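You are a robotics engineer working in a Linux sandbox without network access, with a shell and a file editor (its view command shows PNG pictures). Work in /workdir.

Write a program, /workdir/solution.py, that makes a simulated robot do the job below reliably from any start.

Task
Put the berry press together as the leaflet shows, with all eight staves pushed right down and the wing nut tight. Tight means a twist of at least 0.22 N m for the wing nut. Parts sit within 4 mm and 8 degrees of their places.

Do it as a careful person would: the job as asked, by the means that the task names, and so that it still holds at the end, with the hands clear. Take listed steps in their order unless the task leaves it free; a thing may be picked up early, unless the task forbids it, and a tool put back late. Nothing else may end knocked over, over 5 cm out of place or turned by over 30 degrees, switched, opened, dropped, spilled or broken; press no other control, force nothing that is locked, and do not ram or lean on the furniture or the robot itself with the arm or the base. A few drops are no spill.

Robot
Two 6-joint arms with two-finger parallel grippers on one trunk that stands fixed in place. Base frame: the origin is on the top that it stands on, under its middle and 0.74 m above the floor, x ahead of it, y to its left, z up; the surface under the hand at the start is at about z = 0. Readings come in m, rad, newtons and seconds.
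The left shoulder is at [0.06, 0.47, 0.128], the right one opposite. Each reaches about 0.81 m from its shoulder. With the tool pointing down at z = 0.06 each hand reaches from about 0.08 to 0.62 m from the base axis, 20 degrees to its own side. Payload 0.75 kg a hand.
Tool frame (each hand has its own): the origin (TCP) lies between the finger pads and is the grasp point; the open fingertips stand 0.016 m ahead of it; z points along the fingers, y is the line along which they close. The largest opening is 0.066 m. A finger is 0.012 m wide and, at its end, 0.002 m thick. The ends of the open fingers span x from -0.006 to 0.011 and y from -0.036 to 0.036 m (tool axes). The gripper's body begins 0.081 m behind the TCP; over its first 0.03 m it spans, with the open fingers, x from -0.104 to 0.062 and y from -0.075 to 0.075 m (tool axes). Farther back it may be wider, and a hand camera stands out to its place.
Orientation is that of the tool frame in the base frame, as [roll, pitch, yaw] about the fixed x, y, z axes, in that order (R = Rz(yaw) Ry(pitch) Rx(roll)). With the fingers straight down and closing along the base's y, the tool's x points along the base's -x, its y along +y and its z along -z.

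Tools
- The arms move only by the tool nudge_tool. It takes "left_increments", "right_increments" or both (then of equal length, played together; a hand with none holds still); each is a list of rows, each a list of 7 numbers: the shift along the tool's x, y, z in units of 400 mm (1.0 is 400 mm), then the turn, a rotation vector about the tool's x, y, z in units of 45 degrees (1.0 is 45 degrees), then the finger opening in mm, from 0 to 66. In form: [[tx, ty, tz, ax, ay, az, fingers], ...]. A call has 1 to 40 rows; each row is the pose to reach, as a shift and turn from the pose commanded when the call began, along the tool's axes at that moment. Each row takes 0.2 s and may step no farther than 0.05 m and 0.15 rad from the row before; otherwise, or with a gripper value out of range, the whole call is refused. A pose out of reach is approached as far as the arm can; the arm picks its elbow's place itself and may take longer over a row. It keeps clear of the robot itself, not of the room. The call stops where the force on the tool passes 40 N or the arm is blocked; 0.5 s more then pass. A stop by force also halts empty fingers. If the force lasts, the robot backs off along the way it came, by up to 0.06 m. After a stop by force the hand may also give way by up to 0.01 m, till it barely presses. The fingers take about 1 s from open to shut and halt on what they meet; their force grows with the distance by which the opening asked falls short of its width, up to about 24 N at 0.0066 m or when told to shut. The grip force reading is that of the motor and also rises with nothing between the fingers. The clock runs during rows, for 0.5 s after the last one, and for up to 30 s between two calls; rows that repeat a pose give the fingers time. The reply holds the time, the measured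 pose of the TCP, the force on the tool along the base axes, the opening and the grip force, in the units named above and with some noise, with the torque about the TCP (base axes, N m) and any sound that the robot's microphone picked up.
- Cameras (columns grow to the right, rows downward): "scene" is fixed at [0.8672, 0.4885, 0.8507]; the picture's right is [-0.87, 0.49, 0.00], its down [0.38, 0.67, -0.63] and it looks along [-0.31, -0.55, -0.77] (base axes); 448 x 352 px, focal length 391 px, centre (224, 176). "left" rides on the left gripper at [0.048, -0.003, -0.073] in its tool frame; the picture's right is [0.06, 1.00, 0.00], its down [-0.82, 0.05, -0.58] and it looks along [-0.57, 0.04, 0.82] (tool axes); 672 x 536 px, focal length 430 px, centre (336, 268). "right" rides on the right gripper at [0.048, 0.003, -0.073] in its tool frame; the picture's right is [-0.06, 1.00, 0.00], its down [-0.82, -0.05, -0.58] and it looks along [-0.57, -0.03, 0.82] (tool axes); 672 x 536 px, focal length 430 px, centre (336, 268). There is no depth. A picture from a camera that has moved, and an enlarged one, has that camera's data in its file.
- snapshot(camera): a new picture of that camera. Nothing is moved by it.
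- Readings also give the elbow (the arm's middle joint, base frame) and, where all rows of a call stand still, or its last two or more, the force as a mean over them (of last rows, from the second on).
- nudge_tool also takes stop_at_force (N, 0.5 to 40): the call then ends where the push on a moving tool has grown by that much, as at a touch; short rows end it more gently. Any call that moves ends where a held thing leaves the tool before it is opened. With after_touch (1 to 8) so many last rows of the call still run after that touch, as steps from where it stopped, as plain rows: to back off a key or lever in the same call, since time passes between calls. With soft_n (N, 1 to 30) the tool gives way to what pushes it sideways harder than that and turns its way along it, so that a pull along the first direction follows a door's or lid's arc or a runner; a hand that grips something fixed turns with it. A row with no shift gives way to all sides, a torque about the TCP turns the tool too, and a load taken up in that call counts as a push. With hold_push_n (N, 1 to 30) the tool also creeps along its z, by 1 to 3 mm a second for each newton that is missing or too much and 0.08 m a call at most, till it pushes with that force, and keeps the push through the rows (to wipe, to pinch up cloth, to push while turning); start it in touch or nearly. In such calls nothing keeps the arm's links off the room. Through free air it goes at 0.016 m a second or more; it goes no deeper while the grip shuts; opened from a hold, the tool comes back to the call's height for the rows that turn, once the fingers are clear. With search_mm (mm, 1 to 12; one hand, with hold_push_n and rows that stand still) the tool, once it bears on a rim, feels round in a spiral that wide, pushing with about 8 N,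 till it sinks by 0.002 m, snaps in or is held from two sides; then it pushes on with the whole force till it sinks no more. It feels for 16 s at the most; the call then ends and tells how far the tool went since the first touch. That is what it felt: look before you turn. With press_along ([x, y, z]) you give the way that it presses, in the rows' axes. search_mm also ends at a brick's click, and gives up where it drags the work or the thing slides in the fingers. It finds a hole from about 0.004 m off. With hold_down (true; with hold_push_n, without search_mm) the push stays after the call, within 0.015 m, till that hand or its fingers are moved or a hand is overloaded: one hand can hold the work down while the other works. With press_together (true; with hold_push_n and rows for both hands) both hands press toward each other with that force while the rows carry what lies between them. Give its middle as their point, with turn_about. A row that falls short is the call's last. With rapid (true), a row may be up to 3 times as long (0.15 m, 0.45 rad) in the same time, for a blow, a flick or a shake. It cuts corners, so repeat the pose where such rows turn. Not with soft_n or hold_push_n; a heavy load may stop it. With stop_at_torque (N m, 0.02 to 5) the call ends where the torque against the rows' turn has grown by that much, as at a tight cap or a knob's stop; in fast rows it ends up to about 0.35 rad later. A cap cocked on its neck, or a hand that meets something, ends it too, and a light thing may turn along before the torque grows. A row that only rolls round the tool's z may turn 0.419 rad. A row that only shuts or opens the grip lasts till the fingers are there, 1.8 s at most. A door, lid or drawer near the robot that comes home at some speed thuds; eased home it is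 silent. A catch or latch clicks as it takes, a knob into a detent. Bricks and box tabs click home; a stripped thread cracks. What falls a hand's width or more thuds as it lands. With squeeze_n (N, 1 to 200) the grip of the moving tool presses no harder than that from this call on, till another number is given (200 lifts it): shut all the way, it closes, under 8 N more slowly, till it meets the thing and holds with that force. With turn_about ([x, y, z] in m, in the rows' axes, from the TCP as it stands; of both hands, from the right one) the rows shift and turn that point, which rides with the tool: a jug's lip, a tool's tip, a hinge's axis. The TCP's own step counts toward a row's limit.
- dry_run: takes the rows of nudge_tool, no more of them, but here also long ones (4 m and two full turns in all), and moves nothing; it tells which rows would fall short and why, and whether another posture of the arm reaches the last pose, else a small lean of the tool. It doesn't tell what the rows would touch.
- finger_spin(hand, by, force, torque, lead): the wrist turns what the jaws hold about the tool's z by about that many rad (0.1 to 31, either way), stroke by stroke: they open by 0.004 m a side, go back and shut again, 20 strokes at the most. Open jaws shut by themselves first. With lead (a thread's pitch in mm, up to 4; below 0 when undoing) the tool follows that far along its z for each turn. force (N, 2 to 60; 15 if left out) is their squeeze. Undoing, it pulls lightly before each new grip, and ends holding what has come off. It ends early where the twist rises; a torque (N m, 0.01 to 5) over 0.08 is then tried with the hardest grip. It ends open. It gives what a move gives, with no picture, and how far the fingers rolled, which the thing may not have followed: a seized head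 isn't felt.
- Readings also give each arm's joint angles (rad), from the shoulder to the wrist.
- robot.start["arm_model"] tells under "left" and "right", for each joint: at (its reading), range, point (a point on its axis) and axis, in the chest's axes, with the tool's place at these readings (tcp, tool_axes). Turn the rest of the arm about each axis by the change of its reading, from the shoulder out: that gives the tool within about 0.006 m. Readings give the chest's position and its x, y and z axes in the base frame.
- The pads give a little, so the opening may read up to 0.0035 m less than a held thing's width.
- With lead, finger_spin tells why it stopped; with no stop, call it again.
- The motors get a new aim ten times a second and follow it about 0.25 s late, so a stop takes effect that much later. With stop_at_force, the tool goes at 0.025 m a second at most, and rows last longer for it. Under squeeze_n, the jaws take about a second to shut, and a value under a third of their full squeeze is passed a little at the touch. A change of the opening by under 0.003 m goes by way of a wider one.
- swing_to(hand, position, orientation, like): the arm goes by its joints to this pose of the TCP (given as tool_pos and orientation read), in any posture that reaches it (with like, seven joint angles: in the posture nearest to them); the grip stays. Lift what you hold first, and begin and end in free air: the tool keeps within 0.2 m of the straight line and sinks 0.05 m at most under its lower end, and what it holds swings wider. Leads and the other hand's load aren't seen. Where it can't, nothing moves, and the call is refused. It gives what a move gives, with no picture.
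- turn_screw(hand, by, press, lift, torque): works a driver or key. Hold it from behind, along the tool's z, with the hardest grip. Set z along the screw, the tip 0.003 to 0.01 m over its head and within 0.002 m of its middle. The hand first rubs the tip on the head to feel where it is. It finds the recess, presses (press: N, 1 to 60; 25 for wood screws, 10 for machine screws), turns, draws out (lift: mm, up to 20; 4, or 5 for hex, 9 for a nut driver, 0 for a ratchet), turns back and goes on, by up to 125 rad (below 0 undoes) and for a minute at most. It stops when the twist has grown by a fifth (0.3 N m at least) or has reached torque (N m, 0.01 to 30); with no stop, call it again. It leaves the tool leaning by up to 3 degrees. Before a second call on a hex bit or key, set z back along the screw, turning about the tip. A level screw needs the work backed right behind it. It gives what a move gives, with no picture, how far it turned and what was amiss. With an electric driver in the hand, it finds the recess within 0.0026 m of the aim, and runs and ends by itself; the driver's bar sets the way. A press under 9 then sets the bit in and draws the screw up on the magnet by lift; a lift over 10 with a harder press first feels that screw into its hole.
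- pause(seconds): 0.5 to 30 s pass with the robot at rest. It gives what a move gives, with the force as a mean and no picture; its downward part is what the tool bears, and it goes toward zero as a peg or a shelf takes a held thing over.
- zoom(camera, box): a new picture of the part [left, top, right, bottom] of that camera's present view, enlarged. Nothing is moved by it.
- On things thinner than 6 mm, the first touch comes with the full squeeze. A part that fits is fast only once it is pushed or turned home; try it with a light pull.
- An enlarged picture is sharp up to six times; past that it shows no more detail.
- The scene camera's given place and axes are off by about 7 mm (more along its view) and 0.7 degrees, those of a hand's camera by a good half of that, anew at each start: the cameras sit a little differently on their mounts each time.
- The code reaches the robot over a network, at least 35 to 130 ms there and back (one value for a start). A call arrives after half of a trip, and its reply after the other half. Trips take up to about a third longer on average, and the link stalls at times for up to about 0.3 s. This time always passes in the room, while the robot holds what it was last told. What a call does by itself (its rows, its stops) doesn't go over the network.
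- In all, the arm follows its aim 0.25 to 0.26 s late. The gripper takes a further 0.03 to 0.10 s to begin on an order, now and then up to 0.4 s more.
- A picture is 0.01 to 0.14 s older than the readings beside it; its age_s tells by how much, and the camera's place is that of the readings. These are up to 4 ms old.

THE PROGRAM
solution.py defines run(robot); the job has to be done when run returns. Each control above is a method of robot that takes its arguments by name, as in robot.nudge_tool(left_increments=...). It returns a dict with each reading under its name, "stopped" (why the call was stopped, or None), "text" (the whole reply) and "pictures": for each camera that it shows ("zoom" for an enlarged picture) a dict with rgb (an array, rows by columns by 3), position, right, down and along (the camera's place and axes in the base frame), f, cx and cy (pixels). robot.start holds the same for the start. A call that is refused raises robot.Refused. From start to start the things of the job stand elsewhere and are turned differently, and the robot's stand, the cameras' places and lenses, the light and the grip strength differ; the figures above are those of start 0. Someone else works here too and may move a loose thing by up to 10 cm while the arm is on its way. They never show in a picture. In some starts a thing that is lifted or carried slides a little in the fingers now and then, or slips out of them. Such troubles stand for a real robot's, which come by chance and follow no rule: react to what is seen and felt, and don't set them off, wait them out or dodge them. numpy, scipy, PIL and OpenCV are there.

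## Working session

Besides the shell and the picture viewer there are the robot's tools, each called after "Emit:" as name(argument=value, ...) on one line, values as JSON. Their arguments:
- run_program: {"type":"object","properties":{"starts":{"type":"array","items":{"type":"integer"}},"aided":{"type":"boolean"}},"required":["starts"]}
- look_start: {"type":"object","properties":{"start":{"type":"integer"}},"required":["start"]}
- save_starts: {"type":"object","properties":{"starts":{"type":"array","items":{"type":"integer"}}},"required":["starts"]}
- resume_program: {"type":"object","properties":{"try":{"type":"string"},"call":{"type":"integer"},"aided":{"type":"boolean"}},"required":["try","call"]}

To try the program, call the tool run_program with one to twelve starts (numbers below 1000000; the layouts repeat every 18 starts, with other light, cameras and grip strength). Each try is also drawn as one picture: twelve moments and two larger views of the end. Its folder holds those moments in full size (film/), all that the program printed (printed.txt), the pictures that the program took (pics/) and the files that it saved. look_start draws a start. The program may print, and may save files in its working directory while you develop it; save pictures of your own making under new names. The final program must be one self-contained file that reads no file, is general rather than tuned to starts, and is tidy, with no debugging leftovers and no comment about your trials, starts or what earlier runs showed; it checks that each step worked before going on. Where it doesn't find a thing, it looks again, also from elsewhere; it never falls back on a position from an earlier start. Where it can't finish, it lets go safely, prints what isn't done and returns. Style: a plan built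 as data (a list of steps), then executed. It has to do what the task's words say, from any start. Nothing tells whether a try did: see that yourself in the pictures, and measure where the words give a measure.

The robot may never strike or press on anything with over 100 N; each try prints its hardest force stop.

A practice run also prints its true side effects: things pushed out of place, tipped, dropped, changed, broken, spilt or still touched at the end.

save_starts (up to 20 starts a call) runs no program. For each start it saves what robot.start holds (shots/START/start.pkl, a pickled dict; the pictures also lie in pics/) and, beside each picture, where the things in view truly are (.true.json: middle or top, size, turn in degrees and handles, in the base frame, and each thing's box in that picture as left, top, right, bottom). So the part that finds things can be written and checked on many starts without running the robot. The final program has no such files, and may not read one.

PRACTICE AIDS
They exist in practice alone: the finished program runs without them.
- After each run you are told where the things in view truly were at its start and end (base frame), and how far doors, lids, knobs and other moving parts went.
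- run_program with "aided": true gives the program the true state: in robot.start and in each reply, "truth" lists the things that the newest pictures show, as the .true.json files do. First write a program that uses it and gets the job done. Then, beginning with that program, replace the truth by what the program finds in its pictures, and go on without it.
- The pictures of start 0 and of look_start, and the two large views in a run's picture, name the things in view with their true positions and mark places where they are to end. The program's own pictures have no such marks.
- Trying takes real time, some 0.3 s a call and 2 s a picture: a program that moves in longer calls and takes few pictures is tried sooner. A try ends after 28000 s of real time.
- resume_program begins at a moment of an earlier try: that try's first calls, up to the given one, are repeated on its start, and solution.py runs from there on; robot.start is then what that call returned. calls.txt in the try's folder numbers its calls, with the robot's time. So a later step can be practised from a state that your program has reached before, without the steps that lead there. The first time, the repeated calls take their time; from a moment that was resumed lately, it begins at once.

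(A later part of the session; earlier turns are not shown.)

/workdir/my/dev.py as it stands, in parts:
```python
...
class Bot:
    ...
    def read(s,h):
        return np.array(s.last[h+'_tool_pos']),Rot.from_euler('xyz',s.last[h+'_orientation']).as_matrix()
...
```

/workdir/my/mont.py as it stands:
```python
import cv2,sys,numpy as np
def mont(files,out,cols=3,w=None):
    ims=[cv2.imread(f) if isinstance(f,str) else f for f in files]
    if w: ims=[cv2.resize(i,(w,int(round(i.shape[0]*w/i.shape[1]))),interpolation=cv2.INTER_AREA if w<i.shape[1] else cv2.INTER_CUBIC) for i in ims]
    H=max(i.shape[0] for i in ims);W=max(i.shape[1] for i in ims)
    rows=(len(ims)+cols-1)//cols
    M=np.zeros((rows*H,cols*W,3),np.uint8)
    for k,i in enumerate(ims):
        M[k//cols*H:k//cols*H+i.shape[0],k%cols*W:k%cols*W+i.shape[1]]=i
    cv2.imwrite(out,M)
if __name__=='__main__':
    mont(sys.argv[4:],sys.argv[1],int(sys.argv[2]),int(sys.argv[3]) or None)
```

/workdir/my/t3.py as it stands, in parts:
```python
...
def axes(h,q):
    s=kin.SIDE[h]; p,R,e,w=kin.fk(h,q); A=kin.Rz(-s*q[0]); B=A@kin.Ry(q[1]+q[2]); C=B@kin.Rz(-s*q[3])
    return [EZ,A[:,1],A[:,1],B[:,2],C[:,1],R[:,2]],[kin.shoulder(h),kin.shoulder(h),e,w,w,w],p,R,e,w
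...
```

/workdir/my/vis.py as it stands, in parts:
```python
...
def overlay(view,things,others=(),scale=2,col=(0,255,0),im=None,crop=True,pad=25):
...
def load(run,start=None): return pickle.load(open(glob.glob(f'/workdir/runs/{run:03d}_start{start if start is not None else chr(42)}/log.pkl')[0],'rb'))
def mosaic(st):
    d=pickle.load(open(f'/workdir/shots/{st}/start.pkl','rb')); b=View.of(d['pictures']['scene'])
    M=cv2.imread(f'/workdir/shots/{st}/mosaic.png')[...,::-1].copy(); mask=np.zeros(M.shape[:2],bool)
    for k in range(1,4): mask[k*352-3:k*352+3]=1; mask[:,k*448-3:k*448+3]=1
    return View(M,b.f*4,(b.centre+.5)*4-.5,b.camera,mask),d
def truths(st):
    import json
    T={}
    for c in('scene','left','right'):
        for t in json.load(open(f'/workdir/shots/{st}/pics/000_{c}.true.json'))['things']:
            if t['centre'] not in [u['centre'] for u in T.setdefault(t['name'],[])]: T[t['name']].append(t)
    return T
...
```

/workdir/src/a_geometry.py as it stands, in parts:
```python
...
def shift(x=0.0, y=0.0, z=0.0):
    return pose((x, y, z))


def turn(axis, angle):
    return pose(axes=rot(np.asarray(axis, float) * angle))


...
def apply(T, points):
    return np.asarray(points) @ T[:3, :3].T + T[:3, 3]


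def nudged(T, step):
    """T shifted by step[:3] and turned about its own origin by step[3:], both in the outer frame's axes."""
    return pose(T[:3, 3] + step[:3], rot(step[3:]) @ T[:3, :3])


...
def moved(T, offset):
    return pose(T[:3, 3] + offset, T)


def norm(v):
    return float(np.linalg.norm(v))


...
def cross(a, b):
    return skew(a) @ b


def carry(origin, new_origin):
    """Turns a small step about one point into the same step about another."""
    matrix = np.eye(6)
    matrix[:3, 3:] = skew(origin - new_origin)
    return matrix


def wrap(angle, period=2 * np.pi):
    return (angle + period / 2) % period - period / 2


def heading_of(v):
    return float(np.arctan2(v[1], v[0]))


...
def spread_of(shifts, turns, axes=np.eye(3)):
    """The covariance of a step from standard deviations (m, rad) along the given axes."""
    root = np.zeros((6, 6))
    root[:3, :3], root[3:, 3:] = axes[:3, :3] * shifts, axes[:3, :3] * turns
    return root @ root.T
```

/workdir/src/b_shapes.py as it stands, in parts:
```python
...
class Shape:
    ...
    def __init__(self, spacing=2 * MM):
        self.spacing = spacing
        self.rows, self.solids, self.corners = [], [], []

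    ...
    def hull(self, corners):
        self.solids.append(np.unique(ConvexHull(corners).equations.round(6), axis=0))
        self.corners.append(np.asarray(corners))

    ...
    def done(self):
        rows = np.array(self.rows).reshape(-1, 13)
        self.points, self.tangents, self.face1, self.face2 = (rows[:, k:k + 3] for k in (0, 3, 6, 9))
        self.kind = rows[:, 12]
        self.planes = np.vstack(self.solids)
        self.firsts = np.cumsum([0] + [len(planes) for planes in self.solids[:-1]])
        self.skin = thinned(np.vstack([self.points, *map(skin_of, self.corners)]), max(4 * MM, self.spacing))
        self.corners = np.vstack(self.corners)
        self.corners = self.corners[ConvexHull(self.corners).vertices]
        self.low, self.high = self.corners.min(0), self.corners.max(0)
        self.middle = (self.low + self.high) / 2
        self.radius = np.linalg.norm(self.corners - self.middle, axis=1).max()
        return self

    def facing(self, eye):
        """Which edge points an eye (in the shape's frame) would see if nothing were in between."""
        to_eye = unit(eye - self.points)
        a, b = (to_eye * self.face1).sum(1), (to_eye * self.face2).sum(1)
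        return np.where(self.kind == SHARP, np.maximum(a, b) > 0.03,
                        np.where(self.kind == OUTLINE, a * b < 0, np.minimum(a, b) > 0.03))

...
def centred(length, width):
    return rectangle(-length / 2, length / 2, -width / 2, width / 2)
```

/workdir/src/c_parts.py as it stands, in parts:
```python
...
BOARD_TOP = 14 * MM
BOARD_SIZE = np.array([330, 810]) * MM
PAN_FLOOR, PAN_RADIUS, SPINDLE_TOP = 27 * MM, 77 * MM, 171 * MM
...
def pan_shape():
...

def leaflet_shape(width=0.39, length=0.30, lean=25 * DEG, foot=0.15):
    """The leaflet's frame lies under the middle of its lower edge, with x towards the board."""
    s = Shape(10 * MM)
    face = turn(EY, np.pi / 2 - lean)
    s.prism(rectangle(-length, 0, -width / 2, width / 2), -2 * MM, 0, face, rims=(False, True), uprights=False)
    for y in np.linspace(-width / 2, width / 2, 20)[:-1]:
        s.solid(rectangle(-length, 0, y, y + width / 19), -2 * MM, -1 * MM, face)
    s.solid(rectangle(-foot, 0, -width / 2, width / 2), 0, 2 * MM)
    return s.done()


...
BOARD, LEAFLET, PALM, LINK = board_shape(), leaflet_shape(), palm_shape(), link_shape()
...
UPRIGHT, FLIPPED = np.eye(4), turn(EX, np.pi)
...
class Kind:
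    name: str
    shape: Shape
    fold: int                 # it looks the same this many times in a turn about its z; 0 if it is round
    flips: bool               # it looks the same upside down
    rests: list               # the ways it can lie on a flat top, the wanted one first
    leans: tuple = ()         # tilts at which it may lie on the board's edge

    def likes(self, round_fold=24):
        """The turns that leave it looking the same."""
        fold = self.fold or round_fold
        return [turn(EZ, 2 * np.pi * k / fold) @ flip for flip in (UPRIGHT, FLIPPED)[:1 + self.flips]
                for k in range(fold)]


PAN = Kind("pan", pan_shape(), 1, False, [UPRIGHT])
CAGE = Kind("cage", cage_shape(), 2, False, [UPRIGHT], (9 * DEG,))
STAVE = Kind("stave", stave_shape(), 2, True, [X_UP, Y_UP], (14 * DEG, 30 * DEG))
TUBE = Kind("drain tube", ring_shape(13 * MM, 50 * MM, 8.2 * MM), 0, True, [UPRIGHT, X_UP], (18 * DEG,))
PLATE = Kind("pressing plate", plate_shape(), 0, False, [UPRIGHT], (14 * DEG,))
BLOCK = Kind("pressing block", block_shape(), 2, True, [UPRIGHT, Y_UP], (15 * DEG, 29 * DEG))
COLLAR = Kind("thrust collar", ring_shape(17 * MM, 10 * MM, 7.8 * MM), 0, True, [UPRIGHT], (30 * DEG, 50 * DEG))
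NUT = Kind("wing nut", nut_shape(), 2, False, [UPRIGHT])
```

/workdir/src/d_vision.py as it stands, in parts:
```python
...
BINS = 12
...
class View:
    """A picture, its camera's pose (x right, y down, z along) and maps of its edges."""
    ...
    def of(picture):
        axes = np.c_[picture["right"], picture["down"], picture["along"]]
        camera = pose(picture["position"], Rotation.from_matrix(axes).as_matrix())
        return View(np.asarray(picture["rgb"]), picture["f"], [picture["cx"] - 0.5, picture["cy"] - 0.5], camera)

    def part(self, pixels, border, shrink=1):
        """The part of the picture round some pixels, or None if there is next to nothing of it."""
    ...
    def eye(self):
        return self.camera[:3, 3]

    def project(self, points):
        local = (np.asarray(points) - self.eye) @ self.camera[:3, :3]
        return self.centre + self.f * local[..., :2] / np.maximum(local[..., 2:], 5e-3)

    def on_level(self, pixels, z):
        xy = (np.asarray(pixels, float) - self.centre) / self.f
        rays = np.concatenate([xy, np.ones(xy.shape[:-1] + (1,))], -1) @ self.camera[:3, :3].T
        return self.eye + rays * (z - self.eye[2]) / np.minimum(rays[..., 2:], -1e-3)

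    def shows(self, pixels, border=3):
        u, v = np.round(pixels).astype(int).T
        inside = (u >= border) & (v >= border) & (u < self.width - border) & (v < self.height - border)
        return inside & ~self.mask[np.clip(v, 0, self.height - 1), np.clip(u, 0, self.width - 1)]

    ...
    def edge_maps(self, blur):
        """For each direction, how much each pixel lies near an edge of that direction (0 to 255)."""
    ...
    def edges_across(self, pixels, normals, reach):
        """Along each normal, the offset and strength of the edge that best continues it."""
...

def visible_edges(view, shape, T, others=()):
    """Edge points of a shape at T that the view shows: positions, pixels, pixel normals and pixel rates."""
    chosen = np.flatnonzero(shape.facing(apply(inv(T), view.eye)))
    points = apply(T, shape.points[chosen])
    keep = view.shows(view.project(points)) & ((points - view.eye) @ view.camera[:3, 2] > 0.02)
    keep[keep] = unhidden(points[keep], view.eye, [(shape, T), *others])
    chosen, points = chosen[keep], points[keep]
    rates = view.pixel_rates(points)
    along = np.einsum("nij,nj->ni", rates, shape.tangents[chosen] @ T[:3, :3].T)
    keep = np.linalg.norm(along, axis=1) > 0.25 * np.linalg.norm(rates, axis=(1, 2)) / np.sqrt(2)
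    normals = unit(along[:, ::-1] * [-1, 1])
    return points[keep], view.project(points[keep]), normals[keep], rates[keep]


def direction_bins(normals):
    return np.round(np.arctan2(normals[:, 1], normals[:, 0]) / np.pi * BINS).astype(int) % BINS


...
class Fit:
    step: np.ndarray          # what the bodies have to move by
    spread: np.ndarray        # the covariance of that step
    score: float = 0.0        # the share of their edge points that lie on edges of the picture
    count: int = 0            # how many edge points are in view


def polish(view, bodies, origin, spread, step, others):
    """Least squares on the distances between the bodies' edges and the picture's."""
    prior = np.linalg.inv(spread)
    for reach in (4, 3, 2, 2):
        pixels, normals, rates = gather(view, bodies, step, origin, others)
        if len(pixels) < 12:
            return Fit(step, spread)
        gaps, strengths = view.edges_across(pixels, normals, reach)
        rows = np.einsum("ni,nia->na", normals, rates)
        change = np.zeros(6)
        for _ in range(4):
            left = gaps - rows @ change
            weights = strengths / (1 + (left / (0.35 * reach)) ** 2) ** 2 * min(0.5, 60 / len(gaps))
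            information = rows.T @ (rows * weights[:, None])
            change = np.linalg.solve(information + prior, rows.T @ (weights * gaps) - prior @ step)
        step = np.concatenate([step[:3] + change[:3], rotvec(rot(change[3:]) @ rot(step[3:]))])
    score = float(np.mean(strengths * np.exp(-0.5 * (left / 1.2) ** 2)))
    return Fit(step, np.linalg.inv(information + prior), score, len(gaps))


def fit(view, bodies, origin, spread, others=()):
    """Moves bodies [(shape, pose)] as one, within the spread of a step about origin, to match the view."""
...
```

```bash
cd /workdir; python3 - <<'EOF'
p='/workdir/src/c_parts.py'; s=open(p).read()
s=s.replace("np.array([330, 810])","np.array([329, 819])").replace("width=0.39, length=0.30, lean=25 * DEG, foot=0.15","width=0.419, length=0.302, lean=29 * DEG, foot=0.19")
s=s.replace('''    def likes(self''','''    def height(self, axes):
        """How high its origin is when it stands on a flat top, turned like this."""
        return -(self.shape.corners @ axes[2, :3]).min()

    def likes(self''')
open(p,'w').write(s)
EOF
cat > src/e_belief.py <<'EOF'


# ---------------------------------------------------------------- what is known, and how well

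class Belief:
    """One Kalman filter over the errors of the arms, the cameras and the things."""

    def __init__(self):
        self.spread, self.members = np.zeros((0, 0)), []

    def add(self, member, spread):
        start = len(self.spread)
        self.spread = np.pad(self.spread, (0, len(spread)))
        self.spread[start:, start:] = spread
        self.members.append(member)
        return slice(start, len(self.spread))

    def blank(self):
        return np.zeros((6, len(self.spread)))

    def redefine(self, span, rates, noise):
        """The errors in span become rates @ errors, plus new noise."""
        mixed = rates @ self.spread
        self.spread[span], self.spread[:, span] = mixed, mixed.T
        self.spread[span, span] = mixed @ rates.T + noise

    def absorb(self, rates, before, step, after):
        """Takes in that rates @ errors, with the spread before, turned out as step with the spread after."""
        gain = np.linalg.solve(before, rates @ self.spread).T
        self.spread -= gain @ (before - after) @ gain.T
        self.spread = (self.spread + self.spread.T) / 2
        change = gain @ step
        for member in self.members:
            member.correct(change[member.span])

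    def measure(self, rates, value, deviations):
        before = rates @ self.spread @ rates.T + np.diag(np.square(deviations))
        self.absorb(rates, before, value, 0 * before)


class Frame:
    """A pose that is known roughly, in the base frame or riding on a parent."""

    def __init__(self, belief, parent, local, spread):
        self.belief, self.parent, self.local = belief, parent, local
        self.span = belief.add(self, spread)

    def correct(self, change):
        self.local = nudged(self.local, change)

    @property
    def pose(self):
        return self.local if self.parent is None else self.parent.pose @ self.local

    @property
    def position(self):
        return self.pose[:3, 3]

    def parent_axes(self):
        return np.eye(6) if self.parent is None else np.kron(np.eye(2), self.parent.pose[:3, :3])

    def rates_on(self, parent):
        """How a point here would move with the belief's errors if it rode on parent."""
        return self.belief.blank() if parent is None else carry(parent.pose[:3, 3], self.position) @ parent.rates()

    def rates(self):
        rates = self.rates_on(self.parent)
        rates[:, self.span] += self.parent_axes()
        return rates

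    def put(self, T, spread, parent=None):
        """Forgets the old pose: it is at T, with that spread (base axes) against the parent."""
        self.parent, self.local = parent, T if parent is None else inv(parent.pose) @ T
        self.belief.redefine(self.span, self.belief.blank(), 0)
        self.loosen(spread)

    def attach(self, parent):
        T, rates = self.pose, self.rates() - self.rates_on(parent)
        self.parent, self.local = parent, T if parent is None else inv(parent.pose) @ T
        self.belief.redefine(self.span, self.parent_axes().T @ rates, 0)

    def loosen(self, spread):
        self.belief.spread[self.span, self.span] += self.parent_axes().T @ spread @ self.parent_axes()


class Thing(Frame):
    def __init__(self, belief, kind):
        super().__init__(belief, None, np.eye(4), np.zeros((6, 6)))
        self.kind, self.shape = kind, kind.shape
        self.found = self.fitted = False

    @property
    def body(self):
        return self.shape, self.pose
EOF
cat > src/f_finding.py <<'EOF'


# ---------------------------------------------------------------- finding things anywhere in a picture

CELL = 0.115


def beyond_board(board, points):
    """How far points lie outside the board's outline (below 0 inside it)."""
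    return (np.abs(apply(inv(board), points)[..., :2]) - BOARD_SIZE / 2).max(-1)


def level_at(board, points):
    return BOARD_TOP * (beyond_board(board, points) < 0)


def lying_ways(kind, board, place):
    """Ways in which a kind of thing may be turned at a place: flat, or leaning off a near edge of the board."""
    tilts = [np.eye(4)]
    local = apply(inv(board), place)
    for k in range(2):
        if abs(abs(local[k]) - BOARD_SIZE[k] / 2) < CELL / 2 + 0.03:
            tilts += [turn(cross(EZ, board[:3, k]) * np.sign(local[k]), lean) for lean in kind.leans]
    for tilt, rest in itertools.product(tilts, kind.rests):
        span = 2 * np.pi if kind.fold == 1 or (rest is not UPRIGHT and not kind.flips) else np.pi
        for yaw in [0] if kind.fold == 0 and rest is UPRIGHT else np.arange(0, span - 0.01, 9 * DEG):
            yield tilt @ turn(EZ, yaw) @ rest


def candidates_in_cell(view, kinds, board, place):
    """The best matches [(merit, kind, pose)] of the kinds' outlines in one square of the table."""
    square = place + np.c_[centred(CELL, CELL), np.zeros(4)]
    if ((square - view.eye) @ view.camera[:3, 2]).min() < 0.05 or not view.shows(view.project([*square, place])).any():
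        return
    scale = view.f / ((place - view.eye) @ view.camera[:3, 2])
    shrink = max(1, round(1.45 * MM * scale))
    border = int(max(kind.shape.radius + norm(kind.shape.middle) for kind in kinds) * scale / shrink) + 25
    near = view.part(view.project(square), border * shrink, shrink)
    if near is None:
        return
    corners = np.clip(near.project(square), 0, [near.width - 1, near.height - 1]).astype(int)
    low, size = corners.min(0), np.ptp(corners, axis=0) + 1
    maps = near.edge_maps(2).astype(np.int16)
    maps = np.pad(maps - maps.sum(0, np.int16) // BINS, ((0, 0), (border, border), (border, border)))
    windows = np.lib.stride_tricks.sliding_window_view(maps, size[::-1], (1, 2))
    whole = View(np.zeros((1, 1, 3)), near.f, near.centre, near.camera)
    whole.shows = lambda pixels: np.ones(len(pixels), bool)
    for kind in kinds:
        best, which, poses = np.zeros(size[::-1], np.float32), np.zeros(size[::-1], int), []
        for way in lying_ways(kind, board, place):
            T = pose(place + EZ * kind.height(way), way)
            _, pixels, normals, _ = visible_edges(whole, kind.shape, T)
            keep = np.unique(np.linspace(0, len(pixels) - 1, 90 if len(pixels) < 300 else 160).astype(int))
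            u, v = (low + border + np.round(pixels[keep] - near.project(place)).astype(int).clip(-border, border)).T
            merit = windows[direction_bins(normals[keep]), v, u].sum(0, np.int32) / np.float32(128 * len(keep))
            which[merit > best] = len(poses)
            best = np.maximum(best, merit)
            poses.append(T)
        peaks = (best == cv2.dilate(best, np.ones((13, 13), np.uint8))) & (best > 0.25)
        for v, u in np.argwhere(peaks):
            T = moved(poses[which[v, u]], near.on_level(low + [u, v], place[2]) - place)
            yield float(best[v, u]), kind, T


def outline_of(view, shape, T):
    return cv2.convexHull(np.clip(view.project(apply(T, shape.corners)), -9999, 9999).astype(np.float32))


def shared(outline, other):
    """The share of a convex outline's area that another covers."""
    return cv2.intersectConvexConvex(outline, other)[0] / max(cv2.contourArea(outline), 1)


def covered(view, bodies):
    """The view with the bodies' outlines masked."""
    mask = view.mask.astype(np.uint8)
    for shape, T in bodies:
        for corners in shape.pieces:
            points = apply(T, corners)
            if ((points - view.eye) @ view.camera[:3, 2]).min() > 5 * MM:
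                cv2.fillConvexPoly(mask, cv2.convexHull(view.project(points).round().astype(np.int32)), 1)
    grown = cv2.dilate(mask, np.ones((5, 5), np.uint8)) > 0
    return View(view.rgb, view.f, view.centre, view.camera, grown)


def spot(view, wanted, board, places, others):
    """Matches [(score, kind, pose)] for the wanted things {kind: number}, the best first."""
    rough = sorted((c for place in places for c in candidates_in_cell(view, list(wanted), board, place)),
                   key=lambda c: -c[0])
    matches = []
    for kind, number in wanted.items():
        tried = []
        for merit, _, T in (c for c in rough if c[1] is kind):
            if len(tried) < number + 5 and all(norm(T[:3, 3] - p) > 15 * MM for p in tried):
                tried.append(T[:3, 3])
                edge = abs(beyond_board(board, T[:3, 3])) < kind.shape.radius + 0.01
                tilt = (7 if edge and kind.leans else 0.7) * DEG
                match = fit(view, [(kind.shape, T)], T[:3, 3], spread_of(3 * MM, np.array([tilt, tilt, 5 * DEG])), others)
                matches.append((match.score, kind, nudged(T, match.step), merit, match.count))
    return sorted(matches, key=lambda m: -m[0])
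EOF
python3 - <<'EOF'
p='/workdir/src/b_shapes.py'; s=open(p).read()
s=s.replace("self.rows, self.solids, self.corners = [], [], []","self.rows, self.solids, self.pieces = [], [], []").replace("self.corners.append(np.asarray(corners))","self.pieces.append(np.asarray(corners))").replace("map(skin_of, self.corners)","map(skin_of, self.pieces)").replace("self.corners = np.vstack(self.corners)","self.corners = np.vstack(self.pieces)")
open(p,'w').write(s)
EOF
cat > my/t13.py <<'EOF'
from vis import *
cams=pickle.load(open('cams.pkl','rb'))
NAME={PAN:'press pan',CAGE:'stave cage',STAVE:'oak stave',TUBE:'drain tube',PLATE:'pressing plate',BLOCK:'pressing block',COLLAR:'thrust collar',NUT:'wing nut'}
res={}
for st in map(int,sys.argv[1:]):
    v,d=mosaic(st); v.camera,F=cams[st]; T=truths(st); board=F@shift(.0557,-.2465)
    t=time.time()
    P=[apply(board,[x,y,0]) for x in (np.arange(4)-1.7)*CELL for y in (np.arange(9)-4.3)*CELL]
    P=[p+EZ*(BOARD_TOP if beyond_board(board,p)<-.03 else .007) for p in P]
    big=spot(v,{PAN:1,CAGE:1},board,P,[])
    t1=time.time()-t
    oth=[(k.shape,[m for m in big if m[1] is k][0][2]) for k in(PAN,CAGE)]
    small=spot(covered(v,oth),{STAVE:8,TUBE:1,PLATE:1,BLOCK:2,COLLAR:1,NUT:1},board,P,oth)
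    line=''
    for k,n in NAME.items():
        good=[];bad=[]
        for m in big+small:
            if m[1] is k:
                c=apply(m[2],k.shape.middle); e=min(norm(v.project(c)-v.project(t['centre'])) for t in T[n])
                (good if e<9 else bad).append(m)
        line+=' %s %d/%d %.2f(%.2f)|%.2f(%.2f)'%(n.split()[1][:4],len(good),len(T[n]),min([m[0] for m in good]or[0]),min([m[3] for m in good]or[0]),max([m[0] for m in bad]or[0]),max([m[3] for m in bad]or[0]))
    print(st,'%.0f %.0fs'%(t1,time.time()-t),line,flush=True)
    pickle.dump([(m[0],m[1].name,*m[2:]) for m in big+small],open(f'/tmp/det{st}.pkl','wb'))
EOF
cd my; export OMP_NUM_THREADS=1 OPENBLAS_NUM_THREADS=1; (python3 t13.py 0 1 2 3 4 5 6 7 8 > /tmp/o1 2>&1 &  python3 t13.py 9 10 11 12 13 14 15 16 17 > /tmp/o2 2>&1; wait); cat /tmp/o1 /tmp/o2
```

```text
0 34 58s  pan 0/1 0.00(0.00)|0.58(0.60) cage 2/1 0.58(0.39)|0.00(0.00) stav 4/8 0.82(0.81)|0.64(0.97) tube 0/1 0.00(0.00)|0.62(0.68) plat 1/1 0.77(0.44)|0.00(0.00) bloc 0/2 0.00(0.00)|0.66(0.82) coll 0/1 0.00(0.00)|0.67(0.80) nut 1/1 0.81(0.35)|0.28(0.25)
1 31 51s  pan 1/1 0.61(0.62)|0.00(0.00) cage 1/1 0.76(0.63)|0.37(0.27) stav 3/8 0.81(0.80)|0.62(0.94) tube 0/1 0.00(0.00)|0.59(0.70) plat 1/1 0.75(0.44)|0.00(0.00) bloc 1/2 0.82(0.74)|0.70(0.80) coll 1/1 0.87(0.61)|0.83(0.60) nut 1/1 0.78(0.43)|0.49(0.36)
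2 27 47s  pan 1/1 0.61(0.52)|0.31(0.27) cage 2/1 0.75(0.26)|0.00(0.00) stav 2/8 0.79(0.85)|0.73(1.03) tube 0/1 0.00(0.00)|0.63(0.68) plat 2/1 0.74(0.29)|0.00(0.00) bloc 0/2 0.00(0.00)|0.73(1.01) coll 1/1 0.56(0.61)|0.87(0.59) nut 0/1 0.00(0.00)|0.36(0.49)
3 35 62s  pan 0/1 0.00(0.00)|0.48(0.54) cage 1/1 0.74(0.67)|0.35(0.31) stav 4/8 0.85(0.69)|0.69(0.80) tube 1/1 0.84(0.63)|0.53(0.55) plat 1/1 0.81(0.47)|0.00(0.00) bloc 1/2 0.89(0.69)|0.70(0.77) coll 1/1 0.90(0.84)|0.68(0.81) nut 1/1 0.81(0.46)|0.41(0.29)
4 37 63s  pan 0/1 0.00(0.00)|0.61(0.59) cage 1/1 0.85(0.73)|0.30(0.38) stav 3/8 0.88(0.72)|0.66(0.81) tube 0/1 0.00(0.00)|0.59(0.80) plat 1/1 0.76(0.57)|0.00(0.00) bloc 1/2 0.91(0.72)|0.73(0.76) coll 0/1 0.00(0.00)|0.79(1.00) nut 1/1 0.81(0.35)|0.43(0.30)
5 29 50s  pan 0/1 0.00(0.00)|0.59(0.59) cage 1/1 0.81(0.70)|0.34(0.29) stav 2/8 0.73(0.74)|0.73(0.86) tube 1/1 0.81(0.69)|0.66(0.64) plat 1/1 0.84(0.50)|0.32(0.26) bloc 0/2 0.00(0.00)|0.66(0.75) coll 0/1 0.00(0.00)|0.77(1.04) nut 1/1 0.82(0.45)|0.40(0.41)
6 28 49s  pan 0/1 0.00(0.00)|0.49(0.53) cage 1/1 0.76(0.57)|0.31(0.27) stav 4/8 0.52(0.84)|0.66(1.02) tube 1/1 0.80(0.57)|0.48(0.55) plat 2/1 0.65(0.33)|0.44(0.43) bloc 0/2 0.00(0.00)|0.67(1.02) coll 0/1 0.00(0.00)|0.81(1.00) nut 1/1 0.71(0.32)|0.40(0.31)
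7 28 49s  pan 0/1 0.00(0.00)|0.50(0.54) cage 2/1 0.80(0.26)|0.30(0.30) stav 5/8 0.57(0.82)|0.73(0.98) tube 0/1 0.00(0.00)|0.59(0.55) plat 1/1 0.75(0.40)|0.39(0.32) bloc 0/2 0.00(0.00)|0.75(0.88) coll 0/1 0.00(0.00)|0.74(0.93) nut 1/1 0.74(0.28)|0.35(0.34)
8 32 61s  pan 1/1 0.59(0.55)|0.28(0.26) cage 1/1 0.77(0.61)|0.35(0.27) stav 5/8 0.81(0.79)|0.59(0.97) tube 0/1 0.00(0.00)|0.59(0.63) plat 1/1 0.89(0.58)|0.31(0.32) bloc 1/2 0.91(0.79)|0.67(0.85) coll 1/1 0.90(0.84)|0.79(0.72) nut 1/1 0.81(0.39)|0.49(0.28)
9 34 59s  pan 0/1 0.00(0.00)|0.61(0.62) cage 2/1 0.56(0.28)|0.00(0.00) stav 2/8 0.92(0.76)|0.77(0.85) tube 0/1 0.00(0.00)|0.66(0.66) plat 1/1 0.85(0.58)|0.00(0.00) bloc 1/2 0.90(0.71)|0.71(0.73) coll 0/1 0.00(0.00)|0.75(0.89) nut 1/1 0.81(0.47)|0.47(0.33)
10 31 52s  pan 0/1 0.00(0.00)|0.60(0.60) cage 2/1 0.70(0.37)|0.00(0.00) stav 8/8 0.83(0.77)|0.69(0.76) tube 0/1 0.00(0.00)|0.68(0.70) plat 1/1 0.68(0.56)|0.33(0.27) bloc 1/2 0.79(0.75)|0.58(0.78) coll 1/1 0.84(0.70)|0.79(0.81) nut 1/1 0.79(0.39)|0.38(0.31)
11 26 45s  pan 0/1 0.00(0.00)|0.56(0.55) cage 1/1 0.68(0.64)|0.36(0.28) stav 3/8 0.70(0.84)|0.66(1.03) tube 0/1 0.00(0.00)|0.67(0.69) plat 1/1 0.82(0.57)|0.00(0.00) bloc 1/2 0.91(0.86)|0.68(0.88) coll 1/1 0.93(0.75)|0.90(0.65) nut 0/1 0.00(0.00)|0.31(0.48)
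12 34 60s  pan 0/1 0.00(0.00)|0.57(0.59) cage 1/1 0.75(0.67)|0.29(0.27) stav 3/8 0.86(0.82)|0.67(0.82) tube 0/1 0.00(0.00)|0.57(0.61) plat 2/1 0.75(0.36)|0.00(0.00) bloc 1/2 0.89(0.83)|0.69(0.91) coll 0/1 0.00(0.00)|0.75(0.90) nut 1/1 0.79(0.37)|0.38(0.37)
13 36 60s  pan 1/1 0.47(0.44)|0.56(0.56) cage 1/1 0.66(0.57)|0.00(0.00) stav 4/8 0.76(0.74)|0.62(0.78) tube 0/1 0.00(0.00)|0.57(0.65) plat 2/1 0.72(0.37)|0.00(0.00) bloc 1/2 0.93(0.81)|0.56(0.75) coll 0/1 0.00(0.00)|0.83(0.93) nut 1/1 0.81(0.38)|0.42(0.33)
14 30 51s  pan 0/1 0.00(0.00)|0.64(0.54) cage 1/1 0.75(0.63)|0.30(0.30) stav 0/8 0.00(0.00)|0.72(1.06) tube 0/1 0.00(0.00)|0.56(0.74) plat 1/1 0.72(0.54)|0.00(0.00) bloc 0/2 0.00(0.00)|0.68(0.97) coll 1/1 0.84(0.54)|0.62(0.69) nut 0/1 0.00(0.00)|0.44(0.51)
15 28 50s  pan 0/1 0.00(0.00)|0.51(0.54) cage 1/1 0.74(0.61)|0.24(0.26) stav 1/8 0.93(0.75)|0.73(0.79) tube 0/1 0.00(0.00)|0.61(0.64) plat 1/1 0.72(0.45)|0.00(0.00) bloc 2/2 0.89(0.68)|0.45(0.68) coll 0/1 0.00(0.00)|0.79(1.04) nut 1/1 0.80(0.39)|0.43(0.29)
16 28 47s  pan 0/1 0.00(0.00)|0.57(0.51) cage 1/1 0.65(0.53)|0.32(0.25) stav 3/8 0.88(0.76)|0.64(0.91) tube 0/1 0.00(0.00)|0.59(0.66) plat 1/1 0.76(0.41)|0.00(0.00) bloc 0/2 0.00(0.00)|0.78(0.94) coll 0/1 0.00(0.00)|0.70(0.93) nut 1/1 0.82(0.34)|0.00(0.00)
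17 31 57s  pan 1/1 0.50(0.58)|0.00(0.00) cage 1/1 0.79(0.59)|0.32(0.28) stav 0/8 0.00(0.00)|0.72(1.01) tube 0/1 0.00(0.00)|0.62(0.80) plat 1/1 0.72(0.41)|0.00(0.00) bloc 0/2 0.00(0.00)|0.69(0.88) coll 0/1 0.00(0.00)|0.74(0.88) nut 1/1 0.80(0.47)|0.39(0.34)
```

```bash
cd /workdir/my; cat > t14.py <<'EOF'
from vis import *
cams=pickle.load(open('cams.pkl','rb'))
K={k.name:k for k in (PAN,CAGE,STAVE,TUBE,PLATE,BLOCK,COLLAR,NUT)}
ims=[]
for st in map(int,sys.argv[1:]):
    v,d=mosaic(st); v.camera,F=cams[st]; im=np.ascontiguousarray(v.rgb[...,::-1])
    for sc,n,T,merit,cnt in pickle.load(open(f'/tmp/det{st}.pkl','rb')):
        overlay(v,[(K[n].shape,T)],scale=1,im=im,crop=False)
        cv2.putText(im,'%s %.2f'%(n.split()[-1][:3],sc),tuple(v.project(T[:3,3]).astype(int).tolist()),0,.8,(255,0,255),2)
    ims.append(im[150:,250:1650])
mont(ims,'a.png',2,950)
EOF
python3 t14.py 14 17
```

```text
(no output)
```

View /workdir/my/a.png

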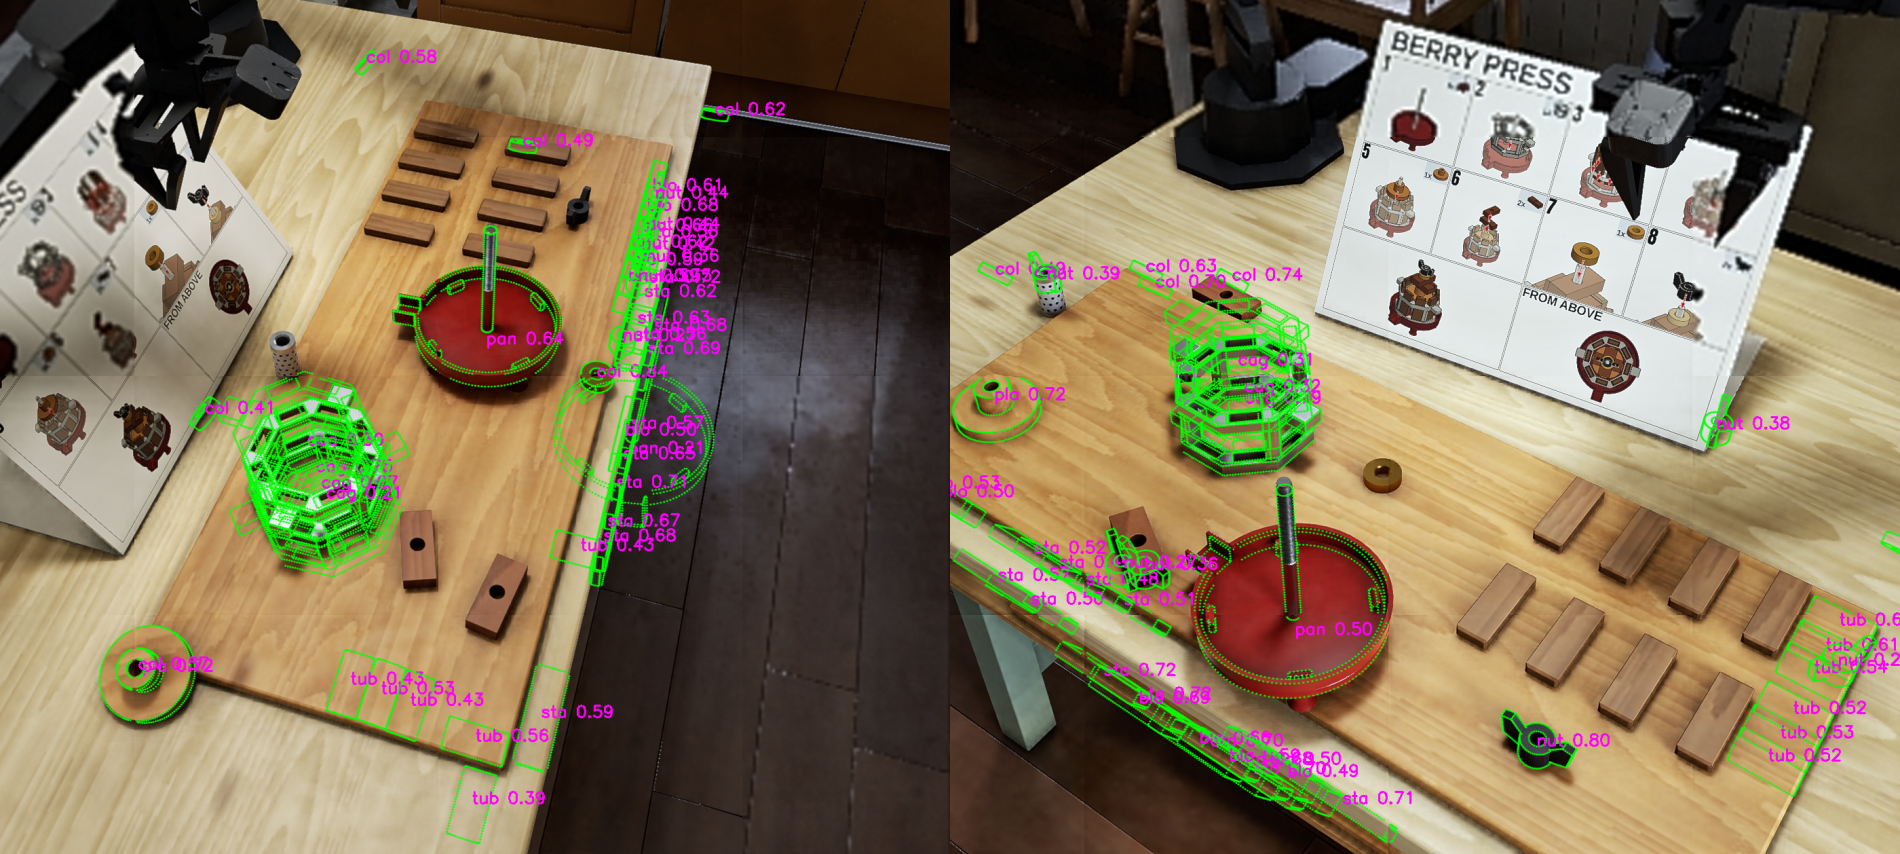

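```bash
cd /workdir; python3 - <<'EOF'
p='/workdir/src/d_vision.py'; s=open(p).read()
s=s.replace('''def visible_edges(view, shape, T, others=()):
    """Edge points of a shape at T that the view shows: positions, pixels, pixel normals and pixel rates."""
    chosen = np.flatnonzero(shape.facing(apply(inv(T), view.eye)))
    points = apply(T, shape.points[chosen])
    keep = view.shows(view.project(points)) & ((points - view.eye) @ view.camera[:3, 2] > 0.02)
''','''def visible_edges(view, shape, T, others=(), most=700, clipped=True):
    """Edge points of a shape at T that the view shows: positions, pixels, pixel normals and pixel rates."""
    chosen = np.flatnonzero(shape.facing(apply(inv(T), view.eye)))
    if len(chosen) > most:
        chosen = chosen[np.linspace(0, len(chosen) - 1, most).astype(int)]
    points = apply(T, shape.points[chosen])
    keep = (points - view.eye) @ view.camera[:3, 2] > 0.02
    if clipped:
        keep &= view.shows(view.project(points))
''')
s=s.replace('''    score = float(np.mean(strengths * np.exp(-0.5 * (left / 1.2) ** 2)))
    return Fit(step, np.linalg.inv(information + prior), score, len(gaps))
''','''    return Fit(step, np.linalg.inv(information + prior), score_of(normals, strengths, left), len(gaps))
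''')
s=s.replace('''def polish(''','''def score_of(normals, strengths, gaps):
    """The share of edge points that lie on edges of the picture, with the worst direction counting half."""
    hits = strengths * np.exp(-0.5 * (gaps / 1.2) ** 2)
    every = normals.T @ normals + 2 * np.eye(2)
    matched = normals.T @ (normals * hits[:, None]) + 2 * hits.mean() * np.eye(2)
    return float(hits.mean() + np.linalg.eigvals(np.linalg.solve(every, matched)).real.min()) / 2


def polish(''').replace("    score: float = 0.0        # the share of their edge points that lie on edges of the picture","    score: float = 0.0        # how well their edges then lie on the picture's, from 0 to 1")
open(p,'w').write(s)
p='/workdir/src/c_parts.py'; s=open(p).read()
s=s.replace('''    leans: tuple = ()         # tilts at which it may lie on the board's edge
''','''    leans: tuple = ()         # tilts at which it may lie on the board's edge
    twins: int = 1            # it looks much the same this many times within one fold
''').replace('PAN = Kind("pan", pan_shape(), 1, False, [UPRIGHT])','PAN = Kind("pan", pan_shape(), 1, False, [UPRIGHT], twins=72)').replace('[UPRIGHT], (9 * DEG,))','[UPRIGHT], (9 * DEG,), twins=4)').replace("(14 * DEG, 30 * DEG))","(20 * DEG,))")
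open(p,'w').write(s)
EOF
cat > src/f_finding.py <<'EOF'


# ---------------------------------------------------------------- finding things anywhere in a picture

CELL = 0.115


def beyond_board(board, points):
    """How far points lie outside the board's outline (below 0 inside it)."""
    return (np.abs(apply(inv(board), points)[..., :2]) - BOARD_SIZE / 2).max(-1)


def lying_ways(kind, board, place):
    """Ways in which a kind of thing may be turned at a place: flat, or leaning off a near edge of the board."""
    ways = [(np.eye(4), rest) for rest in kind.rests]
    local = apply(inv(board), place)
    for k in range(2):
        if abs(abs(local[k]) - BOARD_SIZE[k] / 2) < CELL / 2 + 0.02:
            ways += [(turn(cross(EZ, board[:3, k]) * np.sign(local[k]), lean), kind.rests[0]) for lean in kind.leans]
    for tilt, rest in ways:
        if rest is UPRIGHT:
            span = 2 * np.pi / (kind.fold * kind.twins) if kind.fold else 0.1
        else:
            span = np.pi if kind.flips else 2 * np.pi
        for yaw in np.arange(0, span - 0.01, 9 * DEG):
            yield tilt @ turn(EZ, yaw) @ rest


def candidates_in_cell(view, kinds, board, place):
    """The best matches [(merit, kind, pose)] of the kinds' outlines in one square of the table."""
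    square = place + np.c_[centred(CELL, CELL), np.zeros(4)]
    if ((square - view.eye) @ view.camera[:3, 2]).min() < 0.05 or not view.shows(view.project([*square, place])).any():
        return
    scale = view.f / ((place - view.eye) @ view.camera[:3, 2])
    shrink = max(1, round(1.45 * MM * scale))
    border = int(max(kind.shape.radius + norm(kind.shape.middle) for kind in kinds) * scale / shrink) + 25
    near = view.part(view.project(square), border * shrink, shrink)
    if near is None:
        return
    corners = np.clip(near.project(square), 0, [near.width - 1, near.height - 1]).astype(int)
    low, size = corners.min(0), np.ptp(corners, axis=0) + 1
    maps = near.edge_maps(2).astype(np.int16)
    maps = np.pad(maps - maps.sum(0, np.int16) // BINS, ((0, 0), (border, border), (border, border)))
    windows = np.lib.stride_tricks.sliding_window_view(maps, size[::-1], (1, 2))
    for kind in kinds:
        best, which, poses = np.zeros(size[::-1], np.float32), np.zeros(size[::-1], int), []
        for way in lying_ways(kind, board, place):
            T = pose(place + EZ * kind.height(way), way)
            _, pixels, normals, _ = visible_edges(near, kind.shape, T, most=int(60 + 1500 * kind.shape.radius), clipped=False)
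            u, v = (low + border + np.round(pixels - near.project(place)).astype(int).clip(-border, border)).T
            main = np.abs(normals @ np.linalg.eigh(normals.T @ normals)[1][:, 1]) > 0.85
            bins = direction_bins(normals)
            merit = np.minimum(*(windows[bins[g], v[g], u[g]].sum(0, np.int16) / np.float32(128 * max(g.sum(), 8))
                                 for g in (main, ~main)))
            which[merit > best] = len(poses)
            best = np.maximum(best, merit)
            poses.append(T)
        peaks = (best == cv2.dilate(best, np.ones((13, 13), np.uint8))) & (best > 0.17)
        for v, u in np.argwhere(peaks):
            T = moved(poses[which[v, u]], near.on_level(low + [u, v], place[2]) - place)
            yield float(best[v, u]), kind, T


def outline_of(view, shape, T):
    return cv2.convexHull(np.clip(view.project(apply(T, shape.corners)), -9999, 9999).astype(np.float32))


def shared(outline, other):
    """The share of a convex outline's area that another covers."""
    return cv2.intersectConvexConvex(outline, other)[0] / max(cv2.contourArea(outline), 1)


def covered(view, bodies):
    """The view with the bodies' outlines masked."""
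    mask = view.mask.astype(np.uint8)
    for shape, T in bodies:
        for corners in shape.pieces:
            points = apply(T, corners)
            if ((points - view.eye) @ view.camera[:3, 2]).min() > 5 * MM:
                cv2.fillConvexPoly(mask, cv2.convexHull(view.project(points).round().astype(np.int32)), 1)
    grown = cv2.dilate(mask, np.ones((5, 5), np.uint8)) > 0
    return View(view.rgb, view.f, view.centre, view.camera, grown)


def best_twin(view, kind, T, others):
    """Of the turns in which a thing looks much the same, the one that matches best."""
    near = view.part(view.project(apply(T, kind.shape.corners)), 30)

    def score(twin):
        _, pixels, normals, _ = visible_edges(near, kind.shape, twin, others)
        gaps, strengths = near.edges_across(pixels, normals, 3)
        return np.mean(strengths * np.exp(-0.5 * (gaps / 2) ** 2))

    return max((T @ turn(EZ, 2 * np.pi * k / (kind.fold * kind.twins)) for k in range(kind.twins)), key=score)


def refined(view, kind, T, board, others):
    """A rough match made exact: (score, kind, pose)."""
    leaning = kind.leans and abs(beyond_board(board, T[:3, 3])) < kind.shape.radius + 0.01
    tilt = (7 if leaning else 0.7) * DEG
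    spread = spread_of(3 * MM, np.array([tilt, tilt, 5 * DEG]))
    match = fit(view, [(kind.shape, T)], T[:3, 3], spread, others)
    if kind.twins > 1 and match.score > 0.3:
        T = best_twin(view, kind, nudged(T, match.step), others)
        match = fit(view, [(kind.shape, T)], T[:3, 3], spread / 2, others)
    T = nudged(T, match.step)
    whole = len(visible_edges(view, kind.shape, T, clipped=False)[0])
    return match.score * min(1, match.count / (0.6 * whole + 1)), kind, T


def spot(view, wanted, board, places, others):
    """Matches [(score, kind, pose)] for the wanted things {kind: number}, the best first."""
    rough = sorted((c for place in places for c in candidates_in_cell(view, list(wanted), board, place)),
                   key=lambda c: -c[0])
    matches = []
    for kind, number in wanted.items():
        tried = []
        for T in (c[2] for c in rough if c[1] is kind):
            apart = max(15 * MM, 0.4 * kind.shape.radius)
            if len(tried) < number + (2 if kind.twins > 1 else 6) and all(norm(T[:3, 3] - p) > apart for p in tried):
                tried.append(T[:3, 3])
                matches.append(refined(view, kind, T, board, others))
    return sorted(matches, key=lambda m: -m[0])
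EOF
cat > my/t13.py <<'EOF'
from vis import *
cams=pickle.load(open('cams.pkl','rb'))
NAME={PAN:'press pan',CAGE:'stave cage',STAVE:'oak stave',TUBE:'drain tube',PLATE:'pressing plate',BLOCK:'pressing block',COLLAR:'thrust collar',NUT:'wing nut'}
res={}
for st in map(int,sys.argv[1:]):
    v,d=mosaic(st); v.camera,F=cams[st]; T=truths(st); board=F@shift(.0557,-.2465)
    t=time.time()
    small=View.of(d['pictures']['scene']); small.camera=v.camera
    L=board@shift(-.21,.03); f=max((fit(small,[(LEAFLET,L@shift(y=y))],apply(L,[0,y,0]),spread_of(np.array([.012,.04,.001]),np.array([.3,.3,6])*DEG)) for y in (0,)),key=lambda f:f.score); L=nudged(L,f.step)
    l=inv(board)@L; line='leaf %.2f %s %.0f'%(f.score,l[:2,3].round(3),heading_of(l[:,0])/DEG)
    v=covered(v,[(LEAFLET,L)])
    P=[apply(board,[x,y,0]) for x in (np.arange(4)-1.75)*CELL for y in (np.arange(9)-4.3)*CELL]
    P=[p+EZ*(BOARD_TOP if beyond_board(board,p)<-.03 else .007) for p in P]
    big=spot(v,{PAN:1,CAGE:1},board,P,[])
    t1=time.time()-t
    oth=[(k.shape,[m for m in big if m[1] is k][0][2]) for k in(PAN,CAGE)]
    small=spot(covered(v,oth),{STAVE:8,TUBE:1,PLATE:1,BLOCK:2,COLLAR:1,NUT:1},board,P,oth)
    for k,n in NAME.items():
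        good=[];bad=[]
        for m in big+small:
            if m[1] is k:
                c=apply(m[2],k.shape.middle if k is not PAN else [0,-.0115,.0855]); e=min(norm(v.project(c)-v.project(t['centre'])) for t in T[n])
                if k.twins>1 and abs(wrap(heading_of(m[2][:,0])-T[n][0]['yaw']*DEG,2*np.pi/k.fold))>3*DEG: e=99
                (good if e<6 else bad).append(m)
        good=sorted([m[0] for m in good])[::-1][:len(T[n])]
        line+=' %s%s %.2f|%.2f'%(n.split()[1][:4],'!!' if len(good)<len(T[n]) else '',min(good or[0]),max([m[0] for m in bad]or[0]))
    print(st,'%.0f %.0fs'%(t1,time.time()-t),line,flush=True)
    pickle.dump([(m[0],m[1].name,m[2],0,0) for m in big+small],open(f'/tmp/det{st}.pkl','wb'))
EOF
cd my; export OMP_NUM_THREADS=1 OPENBLAS_NUM_THREADS=1; (python3 t13.py 0 1 2 3 4 5 6 7 8 > /tmp/o1 2>&1 &  python3 t13.py 9 10 11 12 13 14 15 16 17 > /tmp/o2 2>&1; wait); cat /tmp/o1 /tmp/o2
```

```text
0 7 25s leaf 0.73 [-0.242  0.026] -7 pan 0.55|0.00 cage 0.65|0.19 stav 0.67|0.68 tube!! 0.00|0.57 plat 0.75|0.27 bloc 0.85|0.46 coll 0.80|0.51 nut 0.78|0.35
1 8 35s leaf 0.77 [-0.21   0.075] 3 pan 0.56|0.00 cage 0.74|0.23 stav 0.70|0.58 tube!! 0.00|0.64 plat!! 0.00|0.40 bloc 0.84|0.50 coll 0.84|0.47 nut 0.73|0.44
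2 10 33s leaf 0.71 [-0.244  0.041] 3 pan 0.55|0.00 cage 0.73|0.24 stav 0.61|0.61 tube!! 0.00|0.61 plat 0.74|0.16 bloc!! 0.00|0.67 coll 0.76|0.58 nut 0.70|0.32
3 9 29s leaf 0.67 [-0.233 -0.04 ] -8 pan 0.58|0.00 cage 0.68|0.33 stav 0.69|0.59 tube 0.82|0.57 plat!! 0.00|0.50 bloc 0.44|0.48 coll 0.89|0.51 nut 0.78|0.39
4 7 26s leaf 0.76 [-0.245 -0.005] 5 pan 0.58|0.00 cage 0.83|0.19 stav!! 0.76|0.58 tube!! 0.00|0.52 plat 0.75|0.00 bloc 0.76|0.53 coll 0.89|0.52 nut 0.81|0.41
5 6 20s leaf 0.83 [-0.246  0.004] 4 pan 0.61|0.26 cage 0.79|0.25 stav!! 0.57|0.53 tube 0.80|0.65 plat 0.82|0.23 bloc 0.79|0.53 coll 0.83|0.51 nut 0.80|0.41
6 6 22s leaf 0.44 [-0.226 -0.014] 1 pan 0.53|0.00 cage 0.72|0.21 stav!! 0.88|0.56 tube 0.53|0.62 plat 0.84|0.00 bloc 0.85|0.47 coll 0.92|0.66 nut 0.72|0.28
7 6 22s leaf 0.83 [-0.235  0.052] -1 pan 0.61|0.22 cage 0.75|0.00 stav!! 0.82|0.55 tube 0.74|0.40 plat 0.75|0.22 bloc 0.82|0.48 coll 0.89|0.44 nut 0.68|0.33
8 9 25s leaf 0.66 [-0.217 -0.059] -6 pan 0.65|0.00 cage 0.74|0.31 stav 0.67|0.67 tube!! 0.00|0.64 plat 0.85|0.31 bloc 0.85|0.56 coll 0.88|0.71 nut 0.75|0.43
9 7 24s leaf 0.75 [-0.23   0.062] 9 pan 0.58|0.21 cage 0.65|0.00 stav 0.68|0.65 tube 0.86|0.60 plat 0.84|0.32 bloc!! 0.89|0.52 coll 0.88|0.62 nut 0.78|0.41
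10 7 35s leaf 0.60 [-0.222 -0.11 ] -3 pan 0.58|0.00 cage 0.80|0.00 stav 0.51|0.68 tube!! 0.00|0.50 plat 0.68|0.30 bloc 0.70|0.63 coll 0.48|0.56 nut 0.78|0.28
11 10 31s leaf 0.72 [-0.213  0.052] 2 pan 0.61|0.00 cage 0.69|0.00 stav 0.68|0.63 tube!! 0.00|0.63 plat 0.81|0.20 bloc 0.85|0.50 coll 0.92|0.61 nut 0.76|0.44
12 9 29s leaf 0.55 [-0.225 -0.072] 4 pan 0.61|0.23 cage 0.73|0.27 stav 0.72|0.61 tube 0.86|0.47 plat!! 0.00|0.25 bloc 0.88|0.73 coll 0.84|0.60 nut 0.77|0.41
13 6 24s leaf 0.70 [-0.226  0.131] 6 pan 0.58|0.00 cage 0.63|0.18 stav 0.71|0.63 tube 0.77|0.57 plat 0.76|0.24 bloc 0.82|0.60 coll 0.54|0.46 nut 0.77|0.36
14 5 21s leaf 0.38 [-0.223 -0.006] -2 pan 0.53|0.00 cage 0.73|0.00 stav!! 0.75|0.64 tube 0.69|0.53 plat 0.73|0.21 bloc 0.75|0.60 coll 0.50|0.58 nut 0.74|0.43
15 6 24s leaf 0.78 [-0.21   0.039] 5 pan 0.59|0.18 cage 0.69|0.24 stav 0.64|0.68 tube 0.73|0.62 plat 0.69|0.24 bloc 0.84|0.48 coll 0.53|0.51 nut 0.76|0.42
16 6 22s leaf 0.77 [-0.245 -0.032] 5 pan 0.55|0.00 cage!! 0.00|0.23 stav!! 0.73|0.64 tube!! 0.00|0.66 plat!! 0.00|0.27 bloc 0.73|0.56 coll 0.91|0.62 nut 0.80|0.28
17 8 26s leaf 0.74 [-0.253  0.004] 5 pan 0.54|0.00 cage 0.75|0.19 stav 0.65|0.67 tube!! 0.00|0.66 plat 0.67|0.30 bloc 0.70|0.44 coll 0.91|0.58 nut 0.79|0.39
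```

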